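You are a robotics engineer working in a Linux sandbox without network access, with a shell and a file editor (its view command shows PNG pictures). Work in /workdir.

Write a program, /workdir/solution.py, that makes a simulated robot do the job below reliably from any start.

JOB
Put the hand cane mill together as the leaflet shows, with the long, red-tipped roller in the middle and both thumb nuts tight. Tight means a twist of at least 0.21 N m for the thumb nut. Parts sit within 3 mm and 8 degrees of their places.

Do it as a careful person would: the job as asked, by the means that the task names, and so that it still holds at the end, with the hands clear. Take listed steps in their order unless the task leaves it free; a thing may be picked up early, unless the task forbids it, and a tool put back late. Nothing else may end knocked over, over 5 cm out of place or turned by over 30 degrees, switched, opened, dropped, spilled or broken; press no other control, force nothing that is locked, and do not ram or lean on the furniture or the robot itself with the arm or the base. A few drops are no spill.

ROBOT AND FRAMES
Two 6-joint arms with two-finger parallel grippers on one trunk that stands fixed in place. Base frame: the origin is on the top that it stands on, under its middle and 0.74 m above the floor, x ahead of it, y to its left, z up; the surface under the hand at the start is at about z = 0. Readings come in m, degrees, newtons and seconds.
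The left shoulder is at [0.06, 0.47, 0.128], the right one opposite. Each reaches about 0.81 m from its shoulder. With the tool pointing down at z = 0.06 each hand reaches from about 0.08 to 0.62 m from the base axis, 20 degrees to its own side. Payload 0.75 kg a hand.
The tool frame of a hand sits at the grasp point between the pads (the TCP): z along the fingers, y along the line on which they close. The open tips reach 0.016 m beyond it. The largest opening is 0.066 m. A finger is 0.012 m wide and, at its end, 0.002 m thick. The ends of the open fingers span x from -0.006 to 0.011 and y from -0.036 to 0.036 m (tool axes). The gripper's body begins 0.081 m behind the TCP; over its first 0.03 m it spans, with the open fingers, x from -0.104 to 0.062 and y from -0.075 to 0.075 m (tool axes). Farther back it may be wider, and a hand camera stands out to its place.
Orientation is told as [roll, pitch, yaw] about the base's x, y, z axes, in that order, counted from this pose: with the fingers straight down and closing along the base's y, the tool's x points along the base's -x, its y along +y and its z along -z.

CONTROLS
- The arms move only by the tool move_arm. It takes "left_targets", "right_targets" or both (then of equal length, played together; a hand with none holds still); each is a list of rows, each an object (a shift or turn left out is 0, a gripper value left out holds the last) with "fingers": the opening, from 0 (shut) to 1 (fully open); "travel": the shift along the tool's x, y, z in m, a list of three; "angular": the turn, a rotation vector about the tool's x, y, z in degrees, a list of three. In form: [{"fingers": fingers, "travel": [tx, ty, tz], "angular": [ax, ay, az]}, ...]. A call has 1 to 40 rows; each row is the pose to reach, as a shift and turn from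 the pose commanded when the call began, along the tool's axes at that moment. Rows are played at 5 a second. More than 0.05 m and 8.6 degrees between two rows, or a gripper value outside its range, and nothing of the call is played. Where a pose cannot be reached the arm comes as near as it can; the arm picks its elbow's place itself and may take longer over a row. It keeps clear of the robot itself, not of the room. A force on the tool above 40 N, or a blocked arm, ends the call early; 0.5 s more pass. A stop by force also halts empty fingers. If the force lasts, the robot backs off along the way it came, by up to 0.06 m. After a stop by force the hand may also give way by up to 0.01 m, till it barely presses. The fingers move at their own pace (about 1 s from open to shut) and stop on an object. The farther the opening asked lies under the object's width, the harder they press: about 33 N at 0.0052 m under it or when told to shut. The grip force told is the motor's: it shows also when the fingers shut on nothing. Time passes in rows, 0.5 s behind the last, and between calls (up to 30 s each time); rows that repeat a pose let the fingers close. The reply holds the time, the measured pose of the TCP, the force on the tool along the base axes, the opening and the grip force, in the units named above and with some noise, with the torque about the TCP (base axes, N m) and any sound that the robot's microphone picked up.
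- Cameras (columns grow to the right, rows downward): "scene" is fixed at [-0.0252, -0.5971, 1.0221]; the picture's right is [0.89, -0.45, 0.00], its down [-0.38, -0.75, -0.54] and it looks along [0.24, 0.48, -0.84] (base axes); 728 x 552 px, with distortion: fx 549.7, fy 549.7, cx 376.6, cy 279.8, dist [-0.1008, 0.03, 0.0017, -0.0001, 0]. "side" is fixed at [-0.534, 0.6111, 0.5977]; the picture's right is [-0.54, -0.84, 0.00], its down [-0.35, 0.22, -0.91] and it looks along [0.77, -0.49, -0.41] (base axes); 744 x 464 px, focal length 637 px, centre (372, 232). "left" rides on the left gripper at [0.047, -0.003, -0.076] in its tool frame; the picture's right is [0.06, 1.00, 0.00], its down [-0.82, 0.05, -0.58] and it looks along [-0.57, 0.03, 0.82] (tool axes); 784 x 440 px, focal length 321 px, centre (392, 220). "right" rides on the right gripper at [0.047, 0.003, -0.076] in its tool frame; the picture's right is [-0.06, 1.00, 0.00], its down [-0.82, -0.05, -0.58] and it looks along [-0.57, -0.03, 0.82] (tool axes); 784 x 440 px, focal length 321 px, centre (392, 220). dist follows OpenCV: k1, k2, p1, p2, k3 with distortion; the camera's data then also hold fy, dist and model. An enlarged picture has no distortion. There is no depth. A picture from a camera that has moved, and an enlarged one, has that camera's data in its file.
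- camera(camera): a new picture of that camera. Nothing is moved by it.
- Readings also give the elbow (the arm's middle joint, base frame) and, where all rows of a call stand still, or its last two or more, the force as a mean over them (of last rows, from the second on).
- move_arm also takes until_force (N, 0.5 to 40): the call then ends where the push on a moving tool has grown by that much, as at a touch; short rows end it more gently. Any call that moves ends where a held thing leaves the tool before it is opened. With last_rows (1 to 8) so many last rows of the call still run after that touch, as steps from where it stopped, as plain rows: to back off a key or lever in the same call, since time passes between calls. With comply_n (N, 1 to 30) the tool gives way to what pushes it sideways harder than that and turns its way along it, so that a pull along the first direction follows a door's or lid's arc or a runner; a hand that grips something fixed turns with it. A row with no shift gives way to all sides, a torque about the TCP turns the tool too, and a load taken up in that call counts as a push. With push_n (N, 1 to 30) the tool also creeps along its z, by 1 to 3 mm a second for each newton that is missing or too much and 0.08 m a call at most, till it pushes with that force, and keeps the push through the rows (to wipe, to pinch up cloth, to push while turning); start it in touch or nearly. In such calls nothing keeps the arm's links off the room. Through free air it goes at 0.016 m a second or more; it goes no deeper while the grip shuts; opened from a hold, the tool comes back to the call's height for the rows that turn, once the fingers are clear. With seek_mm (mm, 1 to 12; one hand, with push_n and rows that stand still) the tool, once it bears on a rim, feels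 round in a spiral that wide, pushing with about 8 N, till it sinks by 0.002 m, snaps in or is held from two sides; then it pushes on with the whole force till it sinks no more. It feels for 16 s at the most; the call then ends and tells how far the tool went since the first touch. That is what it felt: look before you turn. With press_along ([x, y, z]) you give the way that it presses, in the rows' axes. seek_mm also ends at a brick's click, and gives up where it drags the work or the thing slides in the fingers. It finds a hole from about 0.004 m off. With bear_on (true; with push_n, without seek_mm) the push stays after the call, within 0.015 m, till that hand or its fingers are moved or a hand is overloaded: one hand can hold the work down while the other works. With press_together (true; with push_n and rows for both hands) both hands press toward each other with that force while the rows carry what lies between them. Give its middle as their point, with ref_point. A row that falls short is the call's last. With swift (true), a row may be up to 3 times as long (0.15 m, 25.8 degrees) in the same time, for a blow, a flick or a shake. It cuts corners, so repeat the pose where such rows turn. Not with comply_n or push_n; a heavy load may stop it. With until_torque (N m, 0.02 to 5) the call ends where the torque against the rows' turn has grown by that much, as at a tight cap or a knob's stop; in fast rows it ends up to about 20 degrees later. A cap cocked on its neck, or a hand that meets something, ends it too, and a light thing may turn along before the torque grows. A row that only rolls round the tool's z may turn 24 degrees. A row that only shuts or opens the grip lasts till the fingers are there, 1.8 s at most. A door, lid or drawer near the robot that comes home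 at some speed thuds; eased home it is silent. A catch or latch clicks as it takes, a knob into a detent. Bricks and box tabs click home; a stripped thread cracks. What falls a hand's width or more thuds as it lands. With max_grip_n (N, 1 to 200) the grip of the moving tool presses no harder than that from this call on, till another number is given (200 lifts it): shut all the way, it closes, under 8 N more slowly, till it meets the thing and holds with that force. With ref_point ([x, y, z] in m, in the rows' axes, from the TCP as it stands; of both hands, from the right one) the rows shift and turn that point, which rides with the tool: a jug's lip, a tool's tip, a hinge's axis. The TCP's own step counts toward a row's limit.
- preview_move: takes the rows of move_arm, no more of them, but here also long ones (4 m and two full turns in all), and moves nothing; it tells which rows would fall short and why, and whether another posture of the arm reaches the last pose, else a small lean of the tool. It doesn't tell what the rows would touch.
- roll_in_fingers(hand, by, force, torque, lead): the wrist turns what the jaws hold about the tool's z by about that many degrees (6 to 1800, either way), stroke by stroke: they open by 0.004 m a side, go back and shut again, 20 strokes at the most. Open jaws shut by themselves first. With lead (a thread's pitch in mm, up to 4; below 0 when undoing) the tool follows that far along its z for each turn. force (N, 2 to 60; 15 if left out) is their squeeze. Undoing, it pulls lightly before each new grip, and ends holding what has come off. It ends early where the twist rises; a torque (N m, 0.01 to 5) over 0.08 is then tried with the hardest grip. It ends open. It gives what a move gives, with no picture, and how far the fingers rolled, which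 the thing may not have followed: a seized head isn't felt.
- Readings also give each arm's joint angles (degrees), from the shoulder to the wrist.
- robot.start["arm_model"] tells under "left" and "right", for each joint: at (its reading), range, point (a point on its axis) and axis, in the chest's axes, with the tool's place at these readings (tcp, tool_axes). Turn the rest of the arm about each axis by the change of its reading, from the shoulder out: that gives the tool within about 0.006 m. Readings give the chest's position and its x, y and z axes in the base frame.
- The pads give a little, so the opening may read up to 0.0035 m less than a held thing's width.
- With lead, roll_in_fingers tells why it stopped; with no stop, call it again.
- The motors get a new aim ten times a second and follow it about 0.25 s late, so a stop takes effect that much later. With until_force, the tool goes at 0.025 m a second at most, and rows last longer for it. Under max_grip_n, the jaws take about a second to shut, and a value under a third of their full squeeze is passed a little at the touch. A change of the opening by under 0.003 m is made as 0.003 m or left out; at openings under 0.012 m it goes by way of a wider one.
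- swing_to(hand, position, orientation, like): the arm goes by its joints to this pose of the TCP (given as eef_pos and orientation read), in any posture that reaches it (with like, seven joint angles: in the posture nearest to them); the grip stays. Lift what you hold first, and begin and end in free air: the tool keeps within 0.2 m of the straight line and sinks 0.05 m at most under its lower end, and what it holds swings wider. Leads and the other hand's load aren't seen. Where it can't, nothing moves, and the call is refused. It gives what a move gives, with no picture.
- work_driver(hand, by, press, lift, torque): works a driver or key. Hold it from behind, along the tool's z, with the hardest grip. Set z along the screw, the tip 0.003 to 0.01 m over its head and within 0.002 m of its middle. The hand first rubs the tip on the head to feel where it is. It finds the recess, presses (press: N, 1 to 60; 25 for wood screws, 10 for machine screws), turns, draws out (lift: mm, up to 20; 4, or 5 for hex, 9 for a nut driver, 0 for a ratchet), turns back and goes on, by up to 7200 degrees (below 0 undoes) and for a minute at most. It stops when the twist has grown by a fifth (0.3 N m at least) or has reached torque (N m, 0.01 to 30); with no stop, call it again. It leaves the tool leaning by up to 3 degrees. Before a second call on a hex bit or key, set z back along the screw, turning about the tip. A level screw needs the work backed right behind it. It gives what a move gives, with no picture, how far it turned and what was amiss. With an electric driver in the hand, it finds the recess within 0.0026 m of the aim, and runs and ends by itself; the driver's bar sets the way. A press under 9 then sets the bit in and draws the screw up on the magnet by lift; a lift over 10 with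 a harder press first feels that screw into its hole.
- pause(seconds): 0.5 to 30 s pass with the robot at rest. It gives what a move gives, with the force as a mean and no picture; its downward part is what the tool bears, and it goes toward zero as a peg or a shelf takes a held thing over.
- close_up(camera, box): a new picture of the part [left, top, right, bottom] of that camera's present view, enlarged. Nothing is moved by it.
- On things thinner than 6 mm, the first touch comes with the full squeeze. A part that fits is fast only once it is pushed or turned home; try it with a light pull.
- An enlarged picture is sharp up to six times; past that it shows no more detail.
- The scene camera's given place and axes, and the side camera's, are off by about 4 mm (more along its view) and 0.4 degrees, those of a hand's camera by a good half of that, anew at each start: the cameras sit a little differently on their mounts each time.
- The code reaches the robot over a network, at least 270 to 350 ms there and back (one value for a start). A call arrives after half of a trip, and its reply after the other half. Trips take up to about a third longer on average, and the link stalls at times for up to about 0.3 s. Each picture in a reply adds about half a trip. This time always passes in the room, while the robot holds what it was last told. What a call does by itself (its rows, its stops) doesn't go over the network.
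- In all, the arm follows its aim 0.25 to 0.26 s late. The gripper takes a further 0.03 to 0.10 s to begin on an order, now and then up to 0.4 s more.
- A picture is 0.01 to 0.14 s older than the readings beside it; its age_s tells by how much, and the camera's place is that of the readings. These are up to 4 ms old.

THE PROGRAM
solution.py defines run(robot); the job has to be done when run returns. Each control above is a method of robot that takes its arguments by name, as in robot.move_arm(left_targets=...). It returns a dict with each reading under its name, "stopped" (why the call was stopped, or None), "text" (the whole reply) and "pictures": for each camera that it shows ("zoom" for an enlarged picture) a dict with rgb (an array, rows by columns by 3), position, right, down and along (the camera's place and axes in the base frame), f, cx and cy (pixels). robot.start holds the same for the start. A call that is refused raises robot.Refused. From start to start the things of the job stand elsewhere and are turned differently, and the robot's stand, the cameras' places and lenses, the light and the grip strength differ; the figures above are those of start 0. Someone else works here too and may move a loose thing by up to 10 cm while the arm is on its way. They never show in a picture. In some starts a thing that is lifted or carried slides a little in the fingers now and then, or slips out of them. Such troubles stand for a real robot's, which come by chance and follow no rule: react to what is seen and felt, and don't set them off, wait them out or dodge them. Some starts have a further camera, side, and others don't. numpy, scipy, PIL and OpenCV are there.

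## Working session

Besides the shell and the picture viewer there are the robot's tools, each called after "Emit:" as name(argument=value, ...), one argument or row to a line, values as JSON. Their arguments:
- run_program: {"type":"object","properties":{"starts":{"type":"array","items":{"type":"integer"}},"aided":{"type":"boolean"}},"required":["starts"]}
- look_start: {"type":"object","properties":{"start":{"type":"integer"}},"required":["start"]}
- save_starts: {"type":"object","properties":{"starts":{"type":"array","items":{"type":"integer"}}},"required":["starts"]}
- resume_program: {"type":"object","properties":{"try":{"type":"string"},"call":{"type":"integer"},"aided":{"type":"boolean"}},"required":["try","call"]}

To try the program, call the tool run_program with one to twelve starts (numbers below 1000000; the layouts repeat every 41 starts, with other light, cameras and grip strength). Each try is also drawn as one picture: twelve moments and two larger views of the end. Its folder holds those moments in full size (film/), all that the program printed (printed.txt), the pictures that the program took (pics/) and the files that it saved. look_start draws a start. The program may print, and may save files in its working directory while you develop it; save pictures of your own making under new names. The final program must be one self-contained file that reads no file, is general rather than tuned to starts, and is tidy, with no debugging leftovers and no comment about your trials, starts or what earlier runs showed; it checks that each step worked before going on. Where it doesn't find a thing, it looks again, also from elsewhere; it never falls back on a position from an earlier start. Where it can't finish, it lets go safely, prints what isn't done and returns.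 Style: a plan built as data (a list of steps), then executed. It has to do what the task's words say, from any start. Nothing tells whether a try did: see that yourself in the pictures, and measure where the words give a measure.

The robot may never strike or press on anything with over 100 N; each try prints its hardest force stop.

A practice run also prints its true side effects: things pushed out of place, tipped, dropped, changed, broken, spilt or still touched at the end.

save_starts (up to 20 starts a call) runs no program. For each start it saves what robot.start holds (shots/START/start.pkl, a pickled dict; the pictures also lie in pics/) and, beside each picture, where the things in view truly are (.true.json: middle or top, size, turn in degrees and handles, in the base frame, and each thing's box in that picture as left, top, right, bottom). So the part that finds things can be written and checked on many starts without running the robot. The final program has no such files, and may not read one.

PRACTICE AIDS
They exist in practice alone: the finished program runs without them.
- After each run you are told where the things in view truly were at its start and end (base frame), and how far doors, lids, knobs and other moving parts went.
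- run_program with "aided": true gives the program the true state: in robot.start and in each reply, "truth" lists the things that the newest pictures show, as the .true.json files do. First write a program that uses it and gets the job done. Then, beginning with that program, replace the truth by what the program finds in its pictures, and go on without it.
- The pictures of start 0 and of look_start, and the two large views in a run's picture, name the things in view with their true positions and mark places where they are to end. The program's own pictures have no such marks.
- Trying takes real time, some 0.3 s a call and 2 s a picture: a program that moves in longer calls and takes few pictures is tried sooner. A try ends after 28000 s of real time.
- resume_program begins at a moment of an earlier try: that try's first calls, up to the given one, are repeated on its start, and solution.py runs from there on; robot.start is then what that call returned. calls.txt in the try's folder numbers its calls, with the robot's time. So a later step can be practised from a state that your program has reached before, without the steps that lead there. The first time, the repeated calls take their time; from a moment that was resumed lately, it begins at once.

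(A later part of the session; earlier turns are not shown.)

```bash
cd /workdir && cat src/7_planning.py src/8_workplace.py
```

```text
# ---------------------------------------------------------------- planning

TIGHT, ROOMY, WIDE = 2, 7, 18   # margins round obstacles


class Relief:
    """The height of all that stands on the table; things not yet found may reach up to `unknown`."""
    CELL, CORNER, CELLS = 2, np.array([-300, -1200]), np.array([650, 1200])

    def __init__(self, solids, unknown=0):
        self.height, self.unknown, self.levels = np.zeros(self.CELLS, np.float32), unknown, {}
        for shape, pose in solids:
            for box, height in self.tops(shape, pose.round(3).tobytes()):
                self.height[box] = np.maximum(self.height[box], height)

    @classmethod
    def tops(cls, shape, pose_bytes):
        """For each solid of a shape, the cells under it and its height over them."""
        pose = np.frombuffer(pose_bytes).reshape(4, 4)
        back, tops = inverse(pose), []
        for solid, planes in zip(shape.solids, shape.planes):
            cells = cls.cells(apply(pose, solid.points))
            box = tuple(slice(low, high + 1) for low, high in zip(cells.min(0), cells.max(0)))
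            places = np.moveaxis(np.mgrid[box], 0, -1) * cls.CELL + cls.CORNER
            enter, leave = pierce(planes, apply(back, np.insert(places, Z, 2000, -1)), -back[:3, Z])
            tops.append((box, np.where(leave > enter, 2000 - enter, 0).reshape(places.shape[:2])))
        return tops

    @classmethod
    def cells(cls, points):
        return np.clip(((points[..., :2] - cls.CORNER) / cls.CELL + 0.5).astype(int), 0, cls.CELLS - 1)

    def clearances(self, points, *margins):
        """For each margin and set of points, how far the lowest is above things grown by the margin."""
        cells = self.cells(points) @ (self.CELLS[Y], 1)
        for margin in margins:
            if margin not in self.levels:
                disc = cv2.getStructuringElement(cv2.MORPH_ELLIPSE, (2 * round(margin / self.CELL) + 1,) * 2)
                self.levels[margin] = cv2.dilate(self.height, disc).ravel() + (WIDE if margin == WIDE else 0.3)
        return [(points[..., Z] - self.levels[margin][cells]).min(-1) for margin in margins]

    def touches(self, points, margin):
        return self.clearances(points, margin)[0] < 0

    def floor(self, spots):
        """Height of the level ground at each spot."""
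        return cv2.morphologyEx(self.height, cv2.MORPH_OPEN, np.ones((9, 9), np.uint8))[tuple(self.cells(spots).T)]

    def room(self, spots):
        """How far each spot is from anything."""
        room = cv2.distanceTransform((self.height < 1).astype(np.uint8), cv2.DIST_L2, 5)
        return room[tuple(self.cells(spots).T)] * self.CELL


def forearm_points(arm, joints):
    """Points along the underside of the forearm."""
    elbow, wrist, _ = arm.links(joints)
    share = np.linspace(0, 1, 8)[:, None]
    line = elbow[..., None, :3, 3] * share + wrist[..., None, :3, 3] * (1 - share)
    return line + arm.shoulder[:3, 3] - (0, 0, 25)


def opening(grip):
    return min(FULL_GAP, grip.width + 18)


@dataclass(eq=False)
class Site:
    """Where a part lies or is to go."""
    poses: np.ndarray       # of the part, all as good as each other
    way: tuple              # offsets through which it is carried there, or away backwards
    max_tilt: float = 53


def table_site(kind, pose):
    return Site(pose @ spin(Z, np.arange(kind.turns) * 360 / kind.turns), ((0, 0, 32), (0, 0, 0)))


def grip_costs(arm, site, holds, kind, relief):
    """For each grip, how awkward it is at a site (infinite if impossible), and the site's best pose."""
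    tools = site.poses[:, None] @ np.array([grip.pose for grip in holds])
    tilt, slope = 180 - lean(tools), np.abs(90 - lean(tools, Y))
    costs = (tilt / kind.easy_tilt) ** 2 + (slope / 10) ** 2 + [grip.cost for grip in holds]
    costs[(tilt > site.max_tilt) | (slope > 25) | (lean(site.poses)[:, None] > [grip.max_lean for grip in holds])] = np.inf
    ways = np.stack([shift(*offset) @ tools for offset in site.way]
                    + [shift(*site.way[-1]) @ tools @ shift(z=-BACK_OFF * share) for share in (0.4, 1)], 2)
    usable, joints = np.isfinite(costs), np.zeros(ways.shape[:3] + (6,))
    joints[usable] = arm.joints_for(ways[usable])
    costs += 0.5 * arm.strain(joints).max(2) + 0.05 * (joints[..., 0, 5] / 90) ** 2
    costs[~(np.ptp(joints[..., 5], axis=2) < 90) | np.isnan(costs)] = np.inf
    for column, grip in enumerate(holds):
        skin, unchecked = hand_skin(opening(grip), 7), np.isfinite(costs[:, column])
        while unchecked[row := costs[:, column].argmin()]:
            points, unchecked[row] = apply(ways[row, column], skin), False
            if relief.touches(points, TIGHT).any() or relief.touches(forearm_points(arm, joints[row, column]), WIDE).any():
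                costs[row, column] = np.inf
            else:
                costs[row, column] += 0.6 * relief.touches(points[:, skin[:, Z] < 0], ROOMY).any()
                costs[row, column] += arm.crowding(joints[row, column, len(site.way) - 1], skin)
    return costs.min(0), site.poses[costs.argmin(0)]


def relay_sites(kind, rests, arms, relief):
    """Free places where a part can be put down, to be taken by the other hand or another way."""
    spots = np.mgrid[130:520:10, -520:521:10].reshape(2, -1).T
    room, offsets = relief.room(spots), np.array([spots - arm.shoulder[:2, 3] for arm in arms])
    reach, waist = np.linalg.norm(offsets, axis=2), np.abs(np.degrees(np.arctan2(offsets[..., Y], offsets[..., X])))
    shared = (np.maximum(reach - 520, 0) + 8 * np.maximum(waist - 71, 0)).max(0)
    own = np.abs(reach - 420) + 3 * np.maximum(waist - 45, 0)
    sites = []
    for rest in rests:
        size = sweep(kind, rest)
        turns = range(0, 360, 30) if lean(rest) > 1 or kind.turns < 6 else (0,)
        for demerit, count in ((shared, 6 if len(turns) == 1 else 3), (own[0], 1), (own[1], 1)):
            order = np.argsort(demerit - 1.5 * np.minimum(room - size, 45))
            order = order[room[order] > size + 12]
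            for spot in spots[order[thinned(spots[order], 45, count)]]:
                sites += [table_site(kind, shift(*spot) @ spin(Z, turn) @ rest) for turn in turns]
    return sites


HANDING_ON = 1.2    # cost of putting a part down and taking it again


class Itinerary:
    """What it costs to get a part to a goal, straight or by way of the table; with no goal, to any free place."""

    def __init__(self, kind, goal, arms, relief, upright):
        self.kind, self.goal, self.arms, self.relief = kind, goal, arms, relief
        self.rests = (IDENTITY,) if upright else (IDENTITY, *resting(kind.shape, 90))

    def costs(self, site):
        """For each arm and grip, the cost of holding the part at a site, and its best pose there."""
        costs, poses = zip(*(grip_costs(arm, site, self.kind.grips, self.kind, self.relief) for arm in self.arms))
        return np.array(costs), np.array(poses)

    def direct(self):
        """The cost of fitting it, for each arm and grip."""
        return self.costs(self.goal)[0] if self.goal else np.full((len(self.arms), len(self.kind.grips)), np.inf)

    def relays(self):
        """Sites on the table, the costs of each arm and grip there, and the cost from there on."""
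        sites = relay_sites(self.kind, self.rests, self.arms, self.relief)
        table = np.array([self.direct] + [self.costs(site)[0] for site in sites])
        onward = np.r_[0, np.full(len(sites), np.inf if self.goal else 0)]
        for _ in range(3 if self.goal else 0):
            onward[1:] = HANDING_ON + (table[1:] + (table + onward[:, None, None]).min(0)).min((1, 2))
        return sites, table[1:], onward[1:]

    def totals(self, start):
        """The cost of the whole way, given that of holding the part first, for each arm and grip."""
        if (start + self.direct).min() < start.min() + HANDING_ON:
            return start + self.direct
        _, table, onward = self.relays
        return start + np.minimum(self.direct, (table + onward[:, None, None]).min(0, initial=np.inf))

    def next_stop(self, arm, grip, wanted):
        """The site to which a part in this grip had best go, the one wanted or a relay, and its pose there."""
        def option(site, onward=0):
            costs, poses = grip_costs(arm, site, [grip], self.kind, self.relief)
            return costs[0] + onward, site, poses[0]

        options = [option(wanted)] if wanted else []
        if not options or options[0][0] > HANDING_ON:
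            sites, _, onward = self.relays
            options += map(option, sites, np.minimum(onward, 99))
        cost, site, pose = min(options, key=lambda option: option[0], default=(np.inf, None, None))
        if cost == np.inf:
            raise Trouble(f'nowhere to put the {self.kind.name}')
        return site, pose


def route(arm, goal, relief):
    """Postures through which the arm, with what it holds, gets clear to the goal posture."""
    skin, hand = arm.skin, len(hand_skin(round(arm.gap), 14))

    def length(a, b):
        return np.linalg.norm((b - a) * JOINT_LEVER, axis=-1)

    def price(a, b):
        count = int(length(a, b) / 10) + 1
        joints = a + (b - a) * ((np.arange(count) + 0.5) / count)[:, None]
        points = apply(arm.pose_at(joints), skin)
        tight, roomy, wide = np.less(relief.clearances(points, TIGHT, ROOMY, WIDE), 0)
        lowest = points[:, :hand, Z].min(1)
        risk = (1000 * tight + 15 * roomy + 5 * wide + 15 * relief.touches(forearm_points(arm, joints), WIDE)
                + 0.8 * (lowest < 160) + 30 * (lowest < relief.unknown))
        return length(a, b) * (1 + risk.mean()) + 25

    def vias(end):
        tool, waist = arm.pose_at(end), spin(Z, arm.side * end[0])
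        poses = [shift(*(tool[:3, 3] + waist[:3, :3] @ (-inward, 0, up))) @ waist @ spin(Y, -tilt) @ waist.T
                 @ shift(*-tool[:3, 3]) @ tool for up, inward, tilt in
                 itertools.product((0, 35, 75, 125, 180), (0, 50, 110, 180), (0, 22))][1:]
        joints = arm.joints_for(np.array(poses))
        joints = joints[np.isfinite(arm.strain(joints))]
        return [(end, 0)] + [(via, price(end, via)) for via in joints]

    pairs = sorted(((first[1] + last[1] + length(first[0], last[0]), first, last)
                    for first, last in itertools.product(vias(arm.joints), vias(goal))), key=lambda pair: pair[0])
    hemmed_in = relief.touches(apply(arm.pose, skin), TIGHT)
    best, best_price = None, np.inf if hemmed_in else 7000 + pairs[0][0] + 2 * length(arm.joints, goal)
    for bound, (first, out), (last, back) in pairs[:400]:
        if bound > best_price:
            break
        total = out + back + price(first, last)
        if total < best_price:
            best, best_price = [first] * bool(out) + [last] * bool(back) + [goal], total
    if best is None:
        raise Trouble(f'no free way for the {arm.name} arm')
    return best


def viewpoint(arm, point, relief, ranges, slant=15, roll=None, anew=False):
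    """Cost and posture of the best view of a point, about `slant` off the vertical, if asked from a new side."""
    yaw, tilt, reach = np.array(list(itertools.product(range(0, 360, 15), (-20, 0, 15, 30, 45), ranges))).T
    spot = arm.mount[:3, 3] + reach[:, None] * spin(Y, -14)[:3, Z]
    turn = spin(Z, yaw + RANDOM.uniform(0, 15)) @ spin(Y, tilt) @ DOWNWARD
    turn = np.concatenate([turn, turn @ spin(Z, 180), turn @ spin(Z, 90), turn @ spin(Z, -90)])
    tools = shift(*point) @ turn @ np.tile(shift(*-spot.T), (4, 1, 1))
    joints = arm.joints_for(tools)
    costs = (arm.strain(joints) + ((180 - lean(tools @ spin(Y, -14)) - slant) / 20) ** 2
             + np.tile(reach / ranges[0], 4) + np.linalg.norm((joints - arm.joints) * JOINT_LEVER, axis=1) / 600)
    if anew:
        costs += 3 * (distance((tools @ arm.mount)[:, :3, 3], (arm.pose @ arm.mount)[:3, 3]) < 0.4 * reach.min())
    if roll is not None:
        costs += ((joints[:, 5] - roll) / 25) ** 2
    costs[~(tools[:, Z, 3] > relief.unknown + 16 + WIDE) | np.isnan(costs)] = np.inf
    for i in np.argsort(costs)[:min(60, np.isfinite(costs).sum())]:
        points = np.r_[apply(tools[i], hand_skin(FULL_GAP, 14)), forearm_points(arm, joints[i])]
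        if not relief.touches(points, WIDE):
            return costs[i], joints[i]
    return np.inf, None
# ---------------------------------------------------------------- moving about and looking round

PARKED = np.array([-35, -38, 112, 0, 106, 0.])
MILL_AREA = (120, 560, -450, 450)
SCAN_POINTS = [(x, side * y, 0) for side in (1, -1) for x, y in ((150, 700), (470, 680), (480, 350), (160, 200))]
FURNISHINGS, LOOK_ALIKES = (LEAFLET, BLOCK), (SHORT, LONG)
EASY_TO_SEE, HARD_TO_SEE = (PLATE, CRANK, BUSH, GEAR, TUBE), (NUT, SHORT, LONG)
CALIBRATION_VIEWS = ((0, 20), (80, 15), (150, 25), (60, 40), (-70, 20), (-20, 35))    # wrist roll, slant


class Workplace:
    """The arms, the cameras, and the things of the inventory as far as they have been found."""

    def __init__(self, robot, inventory):
        self.arms = [Arm(robot, name) for name in ('left', 'right')]
        self.cameras = [Camera(robot, name) for name in ('scene', 'side') if name in robot.start['pictures']]
        self.world = World(self.arms + self.cameras)
        self.inventory, self.base, self.pictures = inventory, None, []
        self.leads = []     # things that may be there, each with the radius in which to look

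    def missing(self):
        return self.inventory - Counter(thing.kind for thing in self.world.things)

    def relief(self, *more):
        solids = self.world.solids() + list(more)
        for leaflet in self.world.of_kind(LEAFLET):
            behind = apply(leaflet.pose, (0, 96, 0))[0, X]
            solids.append((WALL, shift(10 * round(behind / 10))))
        return Relief(solids, max((kind.shape.corners[:, Z].max() + 20 for kind in self.missing()), default=0))

    def go(self, arm, joints):
        """Takes an arm to a posture through free air, with the other one out of the way."""
        for other in self.arms:
            if other is not arm:
                self.park(other)
        self.follow_route(arm, joints)

    def follow_route(self, arm, joints):
        relief = self.relief()
        depth = -relief.clearances(apply(arm.pose, arm.skin), TIGHT)[0]
        clear = shift(z=min(depth + 8, 100)) @ arm.pose
        if depth > 0 and arm.reaches(clear):
            arm.glide(clear, 4, learn=False)
        if arm.astray:
            arm.swing(arm.joints)
        for via in route(arm, joints, relief):
            arm.travel(via)

    def park(self, arm):
        if np.abs(arm.joints - PARKED).max() > 6:
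            self.follow_route(arm, PARKED)

    def clear_hands(self):
        for arm in self.arms:
            self.park(arm)

    def face(self, point, ranges, arms=None, **wishes):
        """Brings a free hand's camera to bear on a point, and gives that arm."""
        relief = self.relief()
        views = [(*viewpoint(arm, point, relief, ranges, **wishes), arm) for arm in arms or self.arms if not arm.load]
        _, joints, arm = min(views, key=lambda view: view[0])
        if joints is None:
            raise Trouble(f'no view of {np.round(point)}')
        self.go(arm, joints)
        if arm.gap < FULL_GAP - 2:
            arm.set_gap(FULL_GAP)
        return arm

    def look(self, camera, but=None):
        """A new picture, with the landmarks in it learnt from."""
        picture = camera.picture(self.arms)
        self.world.learn(picture, but)
        return picture

    def close_up(self, whole, point, radius):
        """A new picture, by the camera of a whole one, of what lies round a point; None if out of view."""
        point = apply(inverse(whole.view), point)[0]
        if not whole.shows(point, -40):
            return None
        half = whole.size / 2 * np.clip(2 * radius * whole.focal / point[Z] / whole.size[X], 1 / 6, 1)
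        middle = np.clip(whole.pixels(point), half, whole.size - half)
        return whole.camera.picture(self.arms, [*(middle - half), *(middle + half)])

    def fixed_views(self, points, radius):
        """Close-ups of these points by the fixed cameras, with the arms out of the way."""
        self.clear_hands()
        wholes = [camera.picture(self.arms) for camera in self.cameras]
        return list(filter(None, (self.close_up(whole, point, radius) for whole in wholes for point in points)))

    def hand_views(self, points, radius=None):
        """Pictures of these points from above, or close-ups of what lies within a radius of them."""
        for point in points:
            with contextlib.suppress(Trouble):
                whole = self.look(self.face(point, (330, 380, 450, 540) if radius else (380, 330, 450, 540), anew=True))
                yield radius and self.close_up(whole, point, radius) or whole

    # ------------------------------------------------------------ finding things

    def find_mill(self):
        """Finds the base, by which everything else is measured, and calibrates the arms on it."""
        self.clear_hands()
        fixed = [camera.picture(self.arms) for camera in self.cameras]
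        for picture in itertools.chain(fixed, self.hand_views([(300, y, 0) for y in (0, 200, -200)])):
            spots = likely_spots(BASE, MILL_AREA, self.relief(), [picture], 0)
            for _, guess in candidates(self.world, [picture], [Raster.covering(BASE, IDENTITY, spots)], 5):
                self.base = self.world.add(guess, spread((15, 15, 0.05), (0.01, 0.01, 3)))
                zoomed = self.close_up(picture, guess.middle, 260)
                if zoomed and self.world.observe(zoomed, guess).sound and self.calibrate():
                    return
                self.world = World(self.arms + self.cameras)
        raise Trouble('cannot find the base of the mill')

    def calibrate(self):
        """Shows the base to each camera, to those on the hands from several postures; tells if they saw it."""
        for picture in self.fixed_views([self.base.middle], 260):
            self.world.learn(picture)
        self.pictures = []
        for arm in self.arms:
            seen = 0
            for roll, slant in CALIBRATION_VIEWS:
                self.face(apply(self.base.pose, (0, 0, 30))[0], (300, 360, 430), [arm], slant=slant, roll=roll)
                self.pictures.append(arm.picture(self.arms))
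                seen += self.world.observe(self.pictures[-1], self.base).sound
            if seen < 0.6 * len(CALIBRATION_VIEWS):
                return False
        return True

    def scan(self):
        """Pictures of the whole table."""
        pictures = list(self.hand_views(SCAN_POINTS + RANDOM.uniform(-30, 30, (len(SCAN_POINTS), 3)) * (1, 1, 0)))
        return pictures + self.fixed_views([(x, y, 0) for x in (170, 480) for y in (-520, 0, 520)], 400)

    def survey(self):
        """Finds the rest of the inventory; the furnishings need not be there."""
        pictures, self.pictures = self.pictures + self.scan(), []
        self.search_table(pictures, FURNISHINGS, usual_only=True)
        self.inventory -= Counter(kind for kind in self.missing() if kind in FURNISHINGS)
        for kinds in (EASY_TO_SEE, HARD_TO_SEE):
            self.search_table(pictures, kinds, usual_only=True)
        self.follow_leads()
        self.search_table(pictures, self.missing())
        self.follow_leads()
        if self.missing():
            self.search_table(self.scan(), self.missing())
            self.follow_leads()

    def loose(self, kind):
        """The parts of a kind that are still to be fitted, after looking for those that have gone astray."""
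        def parts():
            return [thing for thing in self.world.things if thing.kind.grips and not thing.fitted]

        for part in parts():
            if part.misses > 1:
                self.forget(part)
        self.follow_leads()
        if not any(part.kind is kind for part in parts()):
            self.search_table(self.scan(), self.missing())
            self.follow_leads()
        if not any(part.kind is kind for part in parts()):
            raise Trouble(f'cannot find a {kind.name}')
        return [part for part in parts() if part.kind is kind]

    def guesses(self, pictures, kinds, region, usual_only=False):
        """What the pictures may show of missing things, skipping what those found meanwhile rule out."""
        relief, rasters = self.relief(), []
        for kind in [kind for kind in kinds if self.missing()[kind]]:
            highest = 0 if usual_only and kind is not TUBE else 130
            spots = likely_spots(kind, region, relief, pictures, highest)
            rests = kind.rests[:1] if usual_only and kind not in LOOK_ALIKES else kind.rests
            rasters += [Raster.covering(kind, rest, spots) for rest in rests]
        close = region is not TABLE
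        for support, guess in candidates(self.world, pictures, rasters, 3 if close else 5, close):
            if self.missing()[guess.kind] and not self.world.occupied(guess):
                yield support - guess.kind.seen, guess

    def search_table(self, pictures, kinds, usual_only=False):
        """Takes up what the pictures show beyond doubt, and notes the rest as leads."""
        for margin, guess in self.guesses(pictures, kinds, TABLE, usual_only):
            if guess.kind in FURNISHINGS:
                if margin > 0:
                    self.world.add(guess)
            elif margin > 0.08 and guess.upright and guess.kind not in LOOK_ALIKES:
                self.world.add(guess)
            elif margin > -0.45 * guess.kind.seen:
                self.leads.append((guess, 60))

    def forget(self, thing):
        """Takes a thing that is not where it was for missing."""
        self.world.things.remove(thing)
        self.leads.append((thing, 150))

    def follow_leads(self):
        """Looks closely, from several sides, at each place where a missing thing may be."""
        searched = []
        while self.leads:
            lead, radius = self.leads.pop(0)
            kinds = LOOK_ALIKES if lead.kind in LOOK_ALIKES else (lead.kind,)
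            x, y, _ = lead.middle
            if any(self.missing()[kind] for kind in kinds) and (radius > 60 or not self.world.occupied(lead)) \
                    and not any(kinds == other and distance((x, y), spot) < 35 for other, spot in searched):
                searched.append((kinds, (x, y)))
                size = radius + lead.kind.shape.radius
                pictures = list(self.hand_views([(x, y, 20)] * 2, size)) + self.fixed_views([(x, y, 20)], size)
                for margin, guess in self.guesses(pictures, kinds, (x - radius, x + radius, y - radius, y + radius)):
                    if margin > 0:
                        self.world.add(guess)
```

```bash
cd /workdir && cat src/9_job.py
```

```text
# ---------------------------------------------------------------- the job

@dataclass(frozen=True)
class Place:
    """Where a part goes in the mill."""
    name: str
    kind: Kind
    y: float                # along the mill
    seat: float             # height of the part's underside when it is home
    entry: float            # and when it first has to be lined up
    way: tuple = ((0, 0, 24), (0, 0, 4))    # how it comes there, as offsets from the entry
    on_shaft: bool = False
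    slack: float = 4        # it may be let go so far above its seat, where the fingertips land


@dataclass
class Hold:
    """How a part was taken up."""
    arm: Arm
    grip: Grip
    origin: Site            # where it lay, if that was on the bare table
    itinerary: Itinerary
    tries: int = 0          # at fitting it in this grip
    seen: bool = True       # whether the last look showed it in the hand

    @property
    def present_grip(self):
        return replace(self.grip, pose=inverse(self.arm.load.in_hand), cost=0)

    @property
    def fit_for_use(self):
        slide = distance(*(apply(grip.pose, (0, 0, 11))[0] for grip in (self.grip, self.present_grip)))
        return self.seen and self.tries < 2 and slide < self.arm.load.kind.play


ATTEMPTS = 7
EMPTY = 5                   # fingers that shut to less than this hold nothing
HOPS = np.r_[[(0, 0)], circle(1.2, 4), [(0, 0)], circle(2.2, 6, phase=45), circle(3.2, 8)]
NUT_THREAD = 7.5            # how far a nut has to be screwed down from where it comes to rest
STROKE = 155                # the wrist rolls so far either way
TIGHT_ENOUGH, TWIST_WANTED = 0.26, 0.33     # N m


class Job(Workplace):
    def __init__(self, robot, plan):
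        parts = [step.place.kind for step in plan if step.action is Job.fit]
        super().__init__(robot, Counter([BASE, *FURNISHINGS, *parts]))
        self.robot = robot
        self.fitted = {}        # the part in each place that is filled
        self.hold = None
        self.failures = 0       # in the present step

    def attempt(self, step):
        """Carries a step out, trying again after trouble; tells whether it worked."""
        for self.failures in range(ATTEMPTS):
            try:
                if self.failures:
                    self.recover()
                step.action(self, *filter(None, [step.place]))
                return True
            except (Trouble, self.robot.Refused) as trouble:
                print(f'Trying to {step.title}: {trouble}')
        return False

    def recover(self):
        """Finds out what the hands still hold, and frees those that hold nothing."""
        reply = self.robot.pause(seconds=1)
        for arm in self.arms:
            arm.note(reply)
            if arm.load and arm.gap < EMPTY:
                self.forget(self.release(arm))
            if arm.shut and not arm.load:
                arm.set_gap(arm.gap + 14)

    def give_up(self):
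        """Puts down what is held and takes the hands away."""
        with contextlib.suppress(Trouble, self.robot.Refused):
            self.recover()
            if self.hold:
                self.put_down(self.bring(self.hold.origin)[1])
        with contextlib.suppress(Trouble, self.robot.Refused):
            self.clear_hands()

    # ------------------------------------------------------------ where parts go

    def seat(self, place, above=0):
        return self.base.pose @ shift(0, place.y, place.seat + above)

    def shaft(self, place):
        return next(part for other, part in self.fitted.items() if other.kind in LOOK_ALIKES and other.y == place.y)

    def goal(self, place):
        turns = np.arange(place.kind.turns) * 360 / place.kind.turns
        if place.kind in (GEAR, CRANK):
            turns = heading(inverse(self.base.pose) @ self.shaft(place).pose) + 60 * np.arange(6)
        if place.kind is CRANK:
            turns = turns[np.argsort(np.sin(np.radians(turns)))[:1]]
        if place.kind is PLATE:
            turns += 90
        way = [self.base.pose[:3, :3] @ offset + (0, 0, place.entry - place.seat) for offset in place.way]
        return Site(self.seat(place) @ spin(Z, turns), (*way, (0, 0, place.slack - 3)), 47)

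    def measure_shaft(self, place):
        """Finds how the roller that a part goes onto leans and is turned."""
        roller, top = self.shaft(place), self.seat(place, place.entry - place.seat - 8)[:3, 3]
        for slant in (18, 28, 10):
            picture = self.look(self.face(top, (125, 160, 200), slant=slant, anew=slant != 18), but=roller)
            self.world.doubt(roller, spread((0.2, 0.2, 0.3), (1, 1, 5)))
            if self.world.observe(picture, roller, roller.kind.yaws).sound:
                return
        raise Trouble('cannot make out the shaft')

    # ------------------------------------------------------------ taking up and putting down

    def choose(self, parts, goal):
        """The part, arm and grip with which a goal is most easily reached; after failures, less surely so."""
        kind = parts[0].kind
        itinerary = Itinerary(kind, goal, self.arms, self.relief(), all(part.upright for part in parts))
        costs, poses = zip(*(itinerary.costs(table_site(kind, part.pose)) for part in parts))
        totals = itinerary.totals(np.array(costs) + RANDOM.uniform(0, 0.4 * self.failures, np.shape(costs)))
        if totals.min() == np.inf:
            raise Trouble(f'cannot get at a {kind.name}')
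        part, arm, grip = np.unravel_index(totals.argmin(), totals.shape)
        return parts[part], self.arms[arm], kind.grips[grip], poses[part][arm, grip], itinerary

    def spot(self, arm, part):
        """Looks whether a part just before the hand is where it is believed to be."""
        picture = self.look(arm, but=part)
        self.world.doubt(part, ON_TABLE)
        seen = self.world.observe(picture, part, part.kind.yaws, credit=0.25 * part.kind.seen).sound
        if not seen:
            self.forget(part)
        return seen

    def pick(self, parts, goal):
        """Takes up one of these parts, after a last look at it."""
        for _ in range(3):
            part, arm, grip, planned, itinerary = self.choose(parts, goal)
            self.go(arm, arm.joints_for(planned @ grip.pose @ shift(z=-BACK_OFF)))
            arm.set_gap(opening(grip))
            if not self.spot(arm, part):
                raise Trouble(f'the {part.kind.name} is not where it was')
            origin = table_site(part.kind, part.pose)
            if alike(pose := nearest(origin.poses, planned), planned, 7, 10):
                break
        else:
            raise Trouble(f'cannot line the hand up with the {part.kind.name}')
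        tool = pose @ grip.pose
        for short, pace in ((22, 8), (5, 5), (0, 3)):
            arm.glide(tool @ shift(z=-short), pace)
        centred = tool @ shift(y=-grip.aside)
        in_hand = shift(y=-(inverse(arm.pose) @ centred)[Y, 3]) @ inverse(arm.pose) @ part.pose
        arm.set_gap(0)
        if abs(arm.gap - grip.width) > 5:
            arm.set_gap(opening(grip))
            arm.back_off()
            raise Trouble(f'missed the {part.kind.name}')
        on_table = apply(pose, part.kind.shape.corners)[:, Z].min() < 3
        self.hold = Hold(arm, replace(grip, pose=inverse(part.pose) @ centred), origin if on_table else None, itinerary)
        arm.load, part.in_hand, part.clarity = part, in_hand, 0
        self.check_load()
        arm.glide(shift(*origin.way[0]) @ tool, 5)
        self.check_load()

    def check_load(self):
        arm = self.hold.arm
        if arm.gap < EMPTY:
            raise Trouble(f'the {arm.load.kind.name} slipped out')
        self.hold.seen = self.world.measure_load(arm.picture(self.arms))

    def bring(self, wanted):
        """Carries the held part to the start of a site's way, or a relay's; gives the site and the pose to end in."""
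        arm, part = self.hold.arm, self.hold.arm.load
        for _ in range(4):
            before = part.in_hand
            site, pose = self.hold.itinerary.next_stop(arm, self.hold.present_grip, wanted)
            self.go(arm, arm.joints_for(shift(*site.way[0]) @ pose @ inverse(before)))
            self.check_load()
            if alike(inverse(before), inverse(part.in_hand), 5, 5):
                return site, pose
        raise Trouble(f'the {part.kind.name} keeps shifting in the fingers')

    def carry(self, pose, pace=5, learn=True):
        """Moves the held part straight to a pose; gives how far from it it ends."""
        arm = self.hold.arm
        arm.glide(pose @ inverse(arm.load.in_hand), pace, learn)
        if arm.gap < EMPTY:
            raise Trouble(f'the {arm.load.kind.name} slipped out')
        return (arm.pose @ arm.load.in_hand)[:3, 3] - pose[:3, 3]

    def line_up(self, pose):
        """Brings the underside of the held part to a pose as nearly as the joints allow."""
        arm = self.hold.arm
        for _ in range(5):
            askew, tool = arm.pose @ arm.load.in_hand, pose @ inverse(arm.load.in_hand)
            swing = (askew[:3, 3] - arm.pose[:3, 3]) - (pose[:3, 3] - tool[:3, 3])
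            swing *= np.linalg.norm(swing) < 1.5
            miss = self.carry(shift(*-swing) @ pose, 3) - swing
            if np.linalg.norm(miss[:2]) < 0.55 and abs(miss[Z]) < 1.5:
                break

    def release(self, arm):
        part = arm.load
        part.pose = arm.pose @ part.in_hand
        arm.load = part.in_hand = self.hold = None
        return part

    def let_go(self):
        arm, gap = self.hold.arm, opening(self.hold.grip)
        part = self.release(arm)
        arm.set_gap(gap)
        arm.back_off()
        return arm, part

    def put_down(self, pose):
        self.carry(shift(z=12) @ pose)
        self.line_up(shift(z=4) @ pose)
        self.carry(shift(z=-2) @ pose, 1.5, learn=False)
        arm, part = self.let_go()
        part.pose = pose
        self.spot(arm, part)

    def make_room(self):
        """Moves the parts that could not be got at once the mill stands beside them."""
        def free(part, relief):
            site = table_site(part.kind, part.pose)
            return any(np.isfinite(grip_costs(arm, site, part.kind.grips, part.kind, relief)[0]).any() for arm in self.arms)

        for kind in (PLATE, NUT, BUSH, GEAR, CRANK):
            if self.hold:
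                self.put_down(self.bring(None)[1])
            for part in self.loose(kind):
                if not free(part, self.relief((FINISHED_MILL, self.base.pose))) and free(part, self.relief()):
                    self.pick([part], None)
                    self.put_down(self.bring(None)[1])

    # ------------------------------------------------------------ fitting

    def fit(self, place):
        """Gets a part to its place, handing it on by way of the table where needed, and puts it in."""
        if place.on_shaft and not self.hold:
            self.measure_shaft(place)
        for _ in range(8):
            if not self.hold:
                parts = self.loose(place.kind)
                in_the_way = [part for part in parts if distance(part.pose[:2, 3], self.seat(place)[:2, 3]) < 30]
                self.pick(in_the_way or parts, self.goal(place))
            goal = self.goal(place)
            site, pose = self.bring(goal if self.hold.fit_for_use else self.hold.origin)
            if site is not goal:
                self.put_down(pose)
            elif self.hold.fit_for_use:
                break
        else:
            raise Trouble(f'cannot get a {place.kind.name} to the mill')
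        self.hold.tries += 1
        self.insert(place, pose)
        seat = self.seat(place) @ spin(Z, -90)
        if place.kind is CRANK:
            self.carry(shift(z=1) @ seat, learn=False)
        arm, part = self.let_go()
        if place.kind in (BUSH, GEAR):
            self.press(arm, place)
        self.confirm(arm, part, seat)
        part.fitted, self.fitted[place] = True, part

    def insert(self, place, pose):
        """Lowers the held part home, hopping about a little wherever it catches."""
        top, aside = place.entry - place.seat, np.zeros(3)
        for offset in self.goal(place).way[1:-2]:
            self.carry(shift(*offset) @ pose)
        if len(place.way) > 2:
            self.check_load()
        home = nearest(self.goal(place).poses, pose)
        if place.on_shaft:
            aside[:2] = (apply(self.shaft(place).pose, (0, 0, place.entry - ROLLER_SEAT))[0] - home[:3, 3])[:2]

        def level(height, offset):
            return shift(*offset, height) @ shift(*aside * np.clip(height / top, 0, 1)) @ home

        def lower(height, offset, turn=0):
            aim = max(height - 11, -4)
            return aim + self.carry(level(aim, offset) @ spin(Z, turn), 2.5, learn=False)[Z]

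        height = top + 4
        for offset in HOPS:
            self.line_up(level(height, offset))
            wiggles = [9, -9, 0] * (place.kind in (GEAR, CRANK))
            while True:
                reached = lower(height, offset)
                while reached > max(height - 2, place.slack) and wiggles:
                    reached = lower(height, offset, turn := wiggles.pop(0))
                    if reached <= height - 2:
                        home = home @ spin(Z, turn)
                if reached < 1.5 or reached > height - 2:
                    break
                height = reached
            self.check_load()
            held = self.hold.arm.pose @ self.hold.arm.load.in_hand
            if reached < place.slack:
                if distance(held[:3, 3], home[:3, 3]) < place.slack + 4 and lean(held) < 8:
                    return
                break
            height = held[Z, 3] - home[Z, 3] + 4
        raise Trouble(f'the {place.kind.name} will not go home')

    def press(self, arm, place):
        """Pushes a part down its shaft with the fingertips."""
        corners, tool = place.kind.shape.corners, arm.pose
        top = self.seat(place, corners[distance(corners[:, :2], 0) < 20, Z].max())[:3, 3]
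        tool[:3, 3] = top - 16 * tool[:3, Z] + (0, 0, FINGERTIP * abs(tool[Z, X]))
        if arm.reaches(shift(z=(12, -7)) @ tool).all():
            arm.glide(shift(z=12) @ tool, 4)
            arm.set_gap(19)
            arm.glide(shift(z=-7) @ tool, 2.5, learn=False)
            arm.glide(shift(z=12) @ tool, 4)
            arm.set_gap(44)
            arm.back_off()

    def confirm(self, arm, part, seat, turns=(0,)):
        """Looks whether a part sits on its seat, from other sides if the first look does not show that."""
        expected, seen = shift(*seat[:3, 3]) @ spin(Z, heading(part.pose)), None
        for slant in (None, 25, 12):
            part.pose = expected
            if slant:
                arm = self.face(part.middle, np.array((130, 180, 240)) + part.kind.shape.radius, slant=slant, anew=True)
            picture = self.look(arm, but=part)
            self.world.doubt(part, spread((0.7, 0.7, 2.5), (1.5, 1.5, 4)))
            if self.world.observe(picture, part, turns).sound:
                seen = part.pose
                if alike(seen, seat if part.kind is CRANK else shift(*seat[:3, 3]) @ spin(Z, heading(seen)), 3.3, 5):
                    return
        if seen is not None:
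            part.pose = seen
        elif not part.fitted:
            self.forget(part)
        raise Trouble(f'the {part.kind.name} does not sit as it should')

    def tighten(self, place):
        """Spins a nut down its stud with a light grip, then twists it tight with a firm one."""
        nut, seat = self.fitted[place], self.seat(place, -NUT_THREAD)
        tools = seat @ shift(z=24) @ DOWNWARD @ spin(Z, np.arange(0, 360, 15))
        postures = [(arm, arm.joints_for(tools @ shift(z=-30))) for arm in self.arms]
        arm, joints = min(postures, key=lambda pair: pair[0].strain(pair[1]).min())
        start = np.argmin(np.abs(arm.side * joints[:, 5] + STROKE))
        if not arm.reaches(tools[start]):
            raise Trouble('cannot reach the nut from above')
        self.go(arm, joints[start])
        arm.set_gap(44)
        for _ in range(2):
            arm.glide(tools[start], 4)
        for _ in range(12):
            if arm.roll_to(0, STROKE, until_torque=0.12, max_grip_n=11) is None:
                break
            arm.roll_to(44, -STROKE)
        arm.roll_to(44, -70)
        friction, twist = arm.roll(44, 10) or 0, 0
        for _ in range(10):
            twist = max(twist, (arm.roll(0, 2.5, max_grip_n=200) or 0) - max(friction, 0))
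            if twist > TWIST_WANTED:
                break
        arm.set_gap(44)
        arm.back_off()
        if twist < TIGHT_ENOUGH:
            raise Trouble(f'the nut took only {twist:.2f} N m')
        self.confirm(arm, nut, seat, nut.kind.yaws)


@dataclass(frozen=True)
class Step:
    title: str
    action: callable
    place: Place = None


SHAFTS = (('middle', 0, LONG, LONG_ROLLER), ('left', PITCH, SHORT, SHORT_ROLLER), ('right', -PITCH, SHORT, SHORT_ROLLER))
STUDS = (('left', STUD_Y), ('right', -STUD_Y))
ROLLERS = [Place(f'{side} roller', kind, y, ROLLER_SEAT, BEARING_TOP, ((-48, y / 10, 22), (0, y / 16, 8), (0, 0, 4)))
           for side, y, kind, _ in SHAFTS]
TUBES = [Place(f'{side} spacer tube', TUBE, y, TUBE_SEAT, STUD_TOP) for side, y in STUDS]
BRIDGE = Place('bridge plate', PLATE, 0, PLATE_SEAT, STUD_TOP, ((0, 0, 52), (0, 0, 36), (0, 0, 4)))
NUTS = [Place(f'{side} thumb nut', NUT, y, PLATE_TOP + NUT_THREAD, STUD_TOP) for side, y in STUDS]
BUSHES = [Place(f'{side} bush', BUSH, y, BUSH_SEAT, ROLLER_SEAT + length, on_shaft=True, slack=7)
          for side, y, _, length in SHAFTS]
GEARS = [Place(f'{side} gear', GEAR, y, GEAR_SEAT, ROLLER_SEAT + length, on_shaft=True) for side, y, _, length in SHAFTS]
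HANDLE = Place('crank', CRANK, 0, CRANK_SEAT, ROLLER_SEAT + LONG_ROLLER, on_shaft=True)

PLAN = [
    Step('find the base', Job.find_mill),
    Step('find the parts', Job.survey),
    Step('make room round the mill', Job.make_room),
    *(Step(f'fit the {place.name}', Job.fit, place) for place in (*ROLLERS, *TUBES, BRIDGE)),
    *(Step(f'{action.__name__} the {place.name}', action, place) for place in NUTS for action in (Job.fit, Job.tighten)),
    *(Step(f'fit the {place.name}', Job.fit, place) for place in (*BUSHES, *GEARS, HANDLE)),
    Step('take the hands away', Job.clear_hands),
]


def run(robot):
    job = Job(robot, PLAN)
    for index, step in enumerate(PLAN):
        if not job.attempt(step):
            job.give_up()
            print('Not done:', '; '.join(left.title for left in PLAN[index:]))
            return
    print('The mill is together.')
```

```bash
cd /workdir && cat src/2_shapes.py
```

```text
# ---------------------------------------------------------------- shapes

EDGE_STEP = 0.75


def circle(radius, count, at=(0, 0), phase=0):
    angle = np.radians(phase + np.arange(count) * 360 / count)
    return np.c_[np.cos(angle), np.sin(angle)] * np.reshape(radius, (-1, 1)) + at


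def rectangle(x0, x1, y0, y1):
    return np.array([[x0, y0], [x1, y0], [x1, y1], [x0, y1]], float)


class Shape:
    """The edges that a thing shows in pictures, and the convex solids that it fills."""

    def __init__(self):
        self.marks = np.zeros((0, 7))   # point, direction and weight of each bit of edge
        self.grain = np.zeros((0, 7))   # the same of a texture, whose edges have no exact place
        self.walls = []                 # upright cylinders, whose outline depends on the view
        self.solids = []

    def line(self, a, b, weight=1):
        self.marks = np.r_[self.marks, self.stroke(a, b, weight)]
        return self

    @staticmethod
    def stroke(a, b, weight):
        along = np.subtract(b, a)
        length = np.linalg.norm(along)
        count = max(1, round(length / EDGE_STEP))
        points = a + np.outer((np.arange(count) + 0.5) / count, along)
        return np.c_[points, np.tile([*along / length, weight], (count, 1))]

    def loop(self, corners, z, weight=1):
        for a, b in zip(corners, np.roll(corners, -1, 0)):
            self.line([*a, z], [*b, z], weight)
        return self

    def ring(self, radius, z, at=(0, 0), weight=1):
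        return self.loop(circle(radius, round(2 * np.pi * radius / EDGE_STEP), at), z, weight)

    def hull(self, points):
        self.solids.append(ConvexHull(points))
        return self

    def prism(self, corners, z0, z1):
        return self.hull([[*corner, z] for corner in corners for z in (z0, z1)])

    def drum(self, radius, z0, z1, at=(0, 0), weight=1):
        if weight:
            self.walls.append((np.array(at), radius, z0, z1, weight))
        return self.prism(circle(radius, 16, at), z0, z1)

    def edges(self, eye):
        marks = [self.marks]
        for at, radius, z0, z1, weight in self.walls:
            x, y = eye[:2] - at
            if math.hypot(x, y) > 1.15 * radius:
                for side in (1, -1):
                    angle = math.atan2(y, x) + side * math.acos(radius / math.hypot(x, y))
                    foot = at + radius * np.array([math.cos(angle), math.sin(angle)])
                    marks.append(self.stroke([*foot, z0], [*foot, z1], weight))
        return np.concatenate(marks)

    def planes(self):
        return [np.unique(solid.equations.round(6), axis=0) for solid in self.solids]

    def corners(self):
        return np.concatenate([solid.points for solid in self.solids])

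    def core(self):
        """Points well inside."""
        return np.concatenate([0.6 * solid.points + 0.4 * solid.points.mean(0) for solid in self.solids])

    def middle(self):
        return (self.corners.min(0) + self.corners.max(0)) / 2

    def radius(self):
        return distance(self.corners, self.middle).max()

    @functools.cache
    def skin(self, spacing):
        """Points all over the surface."""
        points = []
        for solid in self.solids:
            for a, b, c in solid.points[solid.simplices]:
                count = int(2 * max(distance(a, b), distance(a, c)) / spacing) + 2
                u, v = np.mgrid[0:1:count * 1j, 0:1:count * 1j].reshape(2, -1, 1)
                points.append((a + u * (b - a) + v * (c - a))[(u + v)[:, 0] < 1.001])
        points = np.concatenate(points)
        chosen = np.unique(np.round(points / spacing), axis=0, return_index=True)[1]
        return np.r_[self.corners, points[chosen]]


def pierce(planes, origins, directions):
    """Where rays enter and leave a convex solid; they miss it if they leave first."""
    outside = planes[:, :3] @ np.reshape(origins, (-1, 3)).T + planes[:, 3:] + 0.05
    rate = planes[:, :3] @ np.reshape(directions, (-1, 3)).T + 1e-9
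    crossing = -outside / rate
    return np.where(rate < 0, crossing, -np.inf).max(0), np.where(rate > 0, crossing, np.inf).min(0)


PITCH, STUD_Y, STUD_TOP = 49.5, 105, 139.3
BEARING_TOP, ROLLER_SEAT, TUBE_SEAT, PLATE_SEAT, PLATE_TOP = 36, 21, 30, 109, 121
BUSH_SEAT, GEAR_SEAT, CRANK_SEAT = 109, 127, 149
SHORT_ROLLER, LONG_ROLLER = 128.5, 149.5


def add_flange(shape, top, at=(0, 0)):
    shape.ring(15, top - 0.3, at).ring(8.55, top, at).ring(7.45, top - 1.6, at, 0.5)
    return shape.ring(15, top - 6, at, 0.5).drum(15, top - 6, top - 1.4, at)


def base_shape():
    shape = Shape()
    for y in (-PITCH, 0, PITCH):
        add_flange(shape, BEARING_TOP, (0, y)).ring(21, 30, (0, y), 0.7).drum(21, 16, 30, (0, y), 0.5)
    for side in (-1, 1):
        stud = (0, side * STUD_Y)
        shape.ring(15, 29.8, stud, 0.7).drum(15, 16, 29.8, stud, 0.5).ring(3.15, STUD_TOP, stud)
        shape.drum(4, 30, 119, stud).drum(4, 119, STUD_TOP - 1, stud, 0).ring(4.65, 10.6, (0, side * 147.2))
        tab = [[x, side * y, 7.7] for x, y in ((-11.7, 137), (-11.7, 156.8), (11.7, 156.8), (11.7, 137))]
        for a, b in zip(tab, tab[1:]):
            shape.line(a, b, 0.3)
        shape.prism(rectangle(-11.7, 11.7, side * 134, side * 156.8), 0, 7.7)
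        shape.prism(rectangle(-54.5, 54.5, side * 129.5, side * 134.5), 0, 26.4)
        shape.prism(rectangle(side * 49.5, side * 54.5, -134.5, 134.5), 0, 26.4)
    tray = rectangle(-54.5, 54.5, -134.5, 134.5)
    shape.loop(tray, 26.4, 0.3).loop(tray, 1, 0.2).loop(rectangle(-49.5, 49.5, -129.5, 129.5), 26.4, 0.2)
    return shape.prism(tray, 0, 16).prism(rectangle(-74, -48, -16, 16), 8, 27)


def roller_shape(length):
    shape = Shape().drum(7, 0, 15).ring(7, 1, weight=0.5)
    shape.drum(23.9, 16.3, 83.5).ring(23.5, 16.3).ring(23.5, 84.1)
    shape.drum(7, 84, 104.5).ring(7, 85.8, weight=0.5).ring(7, 105.3, weight=0.5)
    shape.grain = np.concatenate([shape.stroke([*at, 20], [*at, 80], 2) for at in circle(23.9, 16)])
    hexagon = circle(6.5, 6, phase=30)
    shape.loop(circle(4.83, 6, phase=30), length, 2).loop(hexagon, length - 2, 2)
    for corner in hexagon:
        shape.line([*corner, 106], [*corner, length - 2])
    if length == LONG_ROLLER:
        shape.ring(3.36, length + 0.2, weight=3)
    return shape.prism(hexagon, 104, length - 2)


def tube_shape():
    shape = Shape().drum(10, 1.2, 77.8)
    for z, inward in ((0, 1), (79, -1)):
        shape.ring(10, z).ring(5.7, z).ring(4.45, z + inward, weight=0.5)
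    return shape


def plate_shape():
    shape, outline = Shape(), rectangle(-125, 125, -25, 25)
    for z in (0, 12):
        shape.loop(outline, z, 0.6)
        for x, radius in ((-STUD_Y, 4.8), (-PITCH, 10.85), (0, 10.85), (PITCH, 10.85), (STUD_Y, 4.8)):
            shape.ring(radius, z, (x, 0), 1.5)
    return shape.prism(outline, 0, 12)


def nut_shape():
    shape, outline = Shape(), circle(15.05 - 0.9 * np.cos(np.arange(64) * np.pi / 4), 64)
    shape.loop(outline, 16.6).loop(outline, 4.8).ring(4.75, 17, weight=0.4).ring(8.8, 0, weight=0.7).drum(9, 0, 4.8, weight=0)
    return shape.drum(14.1, 4.8, 17, weight=0).prism(circle(15.9, 8, phase=22.5), 7, 15)


def bush_shape():
    shape = add_flange(Shape(), 18).drum(10, 1.4, 12)
    return shape.ring(10, 0.7, weight=0.7).ring(8.5, 0, weight=0.7).ring(10, 12, weight=0.5)


def gear_shape():
    teeth = np.stack([circle(radius, 24, phase=phase) for radius, phase in
                      ((23, -5.2), (25.35, -1.9), (25.35, 1.9), (23, 5.2))], 1).reshape(-1, 2)
    shape, bore = Shape(), circle(6.8, 6, phase=30)
    shape.loop(teeth, 12, 0.5).loop(teeth, 0, 0.3).loop(bore, 22, 3)
    shape.ring(13.45, 22).ring(13.45, 12, weight=0.5).drum(13.45, 12, 22)
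    return shape.drum(23.5, 0, 12, weight=0)


def crank_shape():
    shape, knob = Shape(), (105, 0)
    shape.ring(15, 18).ring(15, 0, weight=0.5).drum(15, 0, 18).loop(circle(6.8, 6, phase=30), 18)
    shape.ring(12.85, 15.5, knob).ring(12.85, 0.5, knob, 0.5).drum(12.85, 0.5, 15.5, knob)
    shape.drum(11.4, 26, 61, knob).drum(9, 15.5, 73, knob, 0)
    for y in (-8.5, 8.5):
        shape.line([15, y, 14.3], [92, y, 14.3]).line([15, y, 4.5], [92, y, 4.5], 0.5)
    return shape.prism(rectangle(10, 95, -8.5, 8.5), 4.5, 14.3)


def block_shape():
    outline = rectangle(-165, 165, -35, 35)
    shape = Shape().loop(outline, 21.7).loop(outline, 0, 0.3).prism(outline, 0, 21.7)
    for x in (-130, -50, 30):
        shape.ring(7.7, 21.7, (x, 0), 3)
    return shape.drum(4, 21, 40, (90, 0), 0).drum(4, 21, 40, (140, 0), 0)


def leaflet_shape():
    """A board that leans back on a prop, with a grid of drawings on it."""
    def on_board(points):
        return apply(shift(0, -96, 1) @ spin(X, 59.1), np.insert(points, Z, 0, -1))

    board = on_board(rectangle(-210, 210, 2, 306))
    shape = Shape().hull(np.r_[board, [[x, 96, 0] for x in (-210, 210)]])
    rules = ([[(-202, y), (202, y)] for y in (10.4, 98.6, 186, 273.8)]
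             + [[(x, 98.6 if abs(x) == 101 else 10.4), (x, 273.8)] for x in (-202, -101, 0, 101, 202)])
    for a, b in [*zip(board, np.roll(board, 1, 0)), *on_board(np.array(rules))]:
        shape.line(a, b)
    return shape


FINGERTIP = 6.5     # half its width


def finger_shape():
    """In the tool's axes, with its pad at y = 0."""
    outline = ((FINGERTIP, 0, 16), (FINGERTIP, 2.5, 16), (29, 0, -45), (29, 24, -48), (24, 0, -81), (24, 29, -70))
    return Shape().hull([[side * x, y, z] for side in (1, -1) for x, y, z in outline])


def palm_shape():
    shape = Shape().prism(rectangle(-28, 28, -76, 76), -104, -78)
    shape.prism(rectangle(33, 63, -12, 12), -100, -68)
    return shape.prism(rectangle(-105, -25, -24, 24), -160, -96).drum(38, -230, -104, weight=0)


def stand_shape():
    """The robot's trunk and the feet of its arms, in the base frame."""
    shape = Shape().hull([[*corner, z] for z, x in ((0, 0), (130, 0), (700, -150))
                          for corner in circle(50, 12, (x, 0))])
    for y in (-470, 470):
        shape.drum(112, 0, 14, (60, y), 0).drum(78, 0, 170, (60, y), 0)
        shape.prism(rectangle(-160, 0, y - 75, y + 75), 0, 65)
    return shape


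FINGER, PALM, STAND = finger_shape(), palm_shape(), stand_shape()
LIMB = Shape().prism(rectangle(-35, 330, -55, 55), -40, 40)
FINISHED_MILL = Shape().prism(rectangle(-32, 32, -132, 132), 0, 155).drum(12, 0, 175, weight=0)
WALL = Shape().prism(rectangle(0, 120, -1300, 1300), 0, 1500)


def finger_poses(gap):
    return [turn @ shift(y=gap / 2) for turn in (IDENTITY, spin(Z, 180))]


@functools.cache
def hand_skin(gap, spacing):
    fingers = [apply(pose, FINGER.skin(spacing * 0.7)) for pose in finger_poses(gap)]
    return np.concatenate(fingers + [PALM.skin(spacing * 1.5)])


# ---------------------------------------------------------------- kinds of things

@dataclass(frozen=True, eq=False)
class Grip:
    pose: np.ndarray        # of the tool, in the part's frame
    width: float
    cost: float = 0
    aside: float = 0        # the hand stands so far off the part's middle, and draws it over as it shuts
    max_lean: float = 180   # a part that leans more would swing round in the fingers


def grips(point, width, depth, angles, turns=(0,), cost=0, aside=0, max_lean=180):
    """Pinches of a point, `depth` short of the fingertips, from several angles off the z axis."""
    def pose(turn, angle):
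        sine, cosine = abs(math.sin(math.radians(angle))), math.cos(math.radians(angle))
        corner = max(0, FINGERTIP * sine + depth * (cosine - 1)) * (abs(angle) < 55)
        return shift(*point) @ shift(z=corner) @ spin(Z, turn) @ spin(Y, angle) @ DOWNWARD @ shift(0, aside, depth - 16)

    return [Grip(pose(turn, angle), width, cost, aside, max_lean)
            for turn in turns for angle in sorted({*angles, *(-a for a in angles)})]


@dataclass(frozen=True, eq=False)
class Kind:
    name: str
    shape: Shape
    rests: tuple = (IDENTITY,)  # the ways in which it can lie on the table, upright first
    grips: tuple = ()
    turns: int = 1              # it fits in so many evenly spaced turns about its z axis
    period: float = 360         # the range of turns in which it has to be looked for
    easy_tilt: float = 20       # a tilt of the tool that is as bad as one more handing on
    seen: float = 0.42          # support from which a match is believed
    hue: float = None           # in degrees, if it has a strong colour
    play: float = np.inf        # how far it may slide in the fingers and still be fitted

    @property
    def yaws(self):
        """The turns to try in a close look, where a distant one cannot tell them apart."""
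        return np.arange(0, self.period, 12) if 0 < self.period <= 60 else (0,)


def resting(shape, *angles):
    """Poses of a shape on the table, leaning by these angles, its middle over the origin."""
    poses = []
    for angle in angles:
        pose = spin(Y, angle) @ shift(*-shape.middle)
        poses.append(shift(z=-apply(pose, shape.corners)[:, Z].min()) @ pose)
    return tuple(poses)


FROM_ABOVE, FROM_ASIDE = (0, 7, 14, 21, 29, 37, 45, 51), (45, 60, 75, 90, 105, 120, 135)
RED, AMBER, GREEN = 4, 36, 131


def roller_kind(name, length):
    holds = grips((0, 0, 98), 14, 8, FROM_ABOVE, max_lean=30) + grips((0, 0, 53), 48, 12, (39, 51, *FROM_ASIDE), cost=0.3)
    return part_kind(name, roller_shape(length), (90,), holds, turns=24, period=60, easy_tilt=30, seen=0.3)


def part_kind(name, shape, leans, holds, **details):
    return Kind(name, shape, (IDENTITY, *resting(shape, *leans)), holds, **details)


BASE = Kind('base', base_shape(), period=180, hue=GREEN)
BLOCK = Kind('draining block', block_shape(), hue=AMBER)
LEAFLET = Kind('leaflet', leaflet_shape(), (spin(Z, -90),), period=100, seen=0.47)
SHORT, LONG = roller_kind('short roller', SHORT_ROLLER), roller_kind('long roller', LONG_ROLLER)
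TUBE = part_kind('spacer tube', tube_shape(), (90,),
                 grips((0, 0, 64), 20, 8, FROM_ABOVE) + grips((0, 0, 42), 20, 6, FROM_ASIDE, cost=0.3),
                 turns=24, period=0, easy_tilt=30, seen=0.38)
PLATE = part_kind('bridge plate', plate_shape(), (),
                  [grip for aside in (0, 5, -5)
                   for grip in grips((0, 0, 7.5), 50, 5, FROM_ABOVE, cost=abs(aside) / 5, aside=aside)],
                  turns=2, period=180, easy_tilt=25, hue=GREEN, play=8)
NUT = part_kind('thumb nut', nut_shape(), (90, 180), grips((0, 0, 11.5), 30, 5.5, FROM_ABOVE + FROM_ASIDE),
                turns=8, period=45, seen=0.35)
BUSH = part_kind('bronze bush', bush_shape(), (69, 180),
                 grips((0, 0, 15), 30, 3.5, FROM_ABOVE + FROM_ASIDE) + grips((0, 0, 4), 20, 3, (135,)),
                 turns=24, period=0, hue=AMBER)
GEAR = part_kind('gear', gear_shape(), (90, 180),
                 grips((0, 0, 18), 27, 3.5, FROM_ABOVE, (0, 15, 30, 45))
                 + grips((0, 0, 6), 50, 1, FROM_ASIDE, (0, 30), cost=0.3), turns=6, period=60)
CRANK = part_kind('crank', crank_shape(), (),
                  grips((38, 0, 9), 17, 5.5, FROM_ABOVE, (0, 180)) + grips((55, 0, 9), 17, 5.5, FROM_ABOVE, (0, 180), 0.4)
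                  + grips((0, 0, 11), 30, 6, (0, 14, 29), (-35, 0, 35, 145, 180, 215), 1.5), easy_tilt=30, hue=RED)
```

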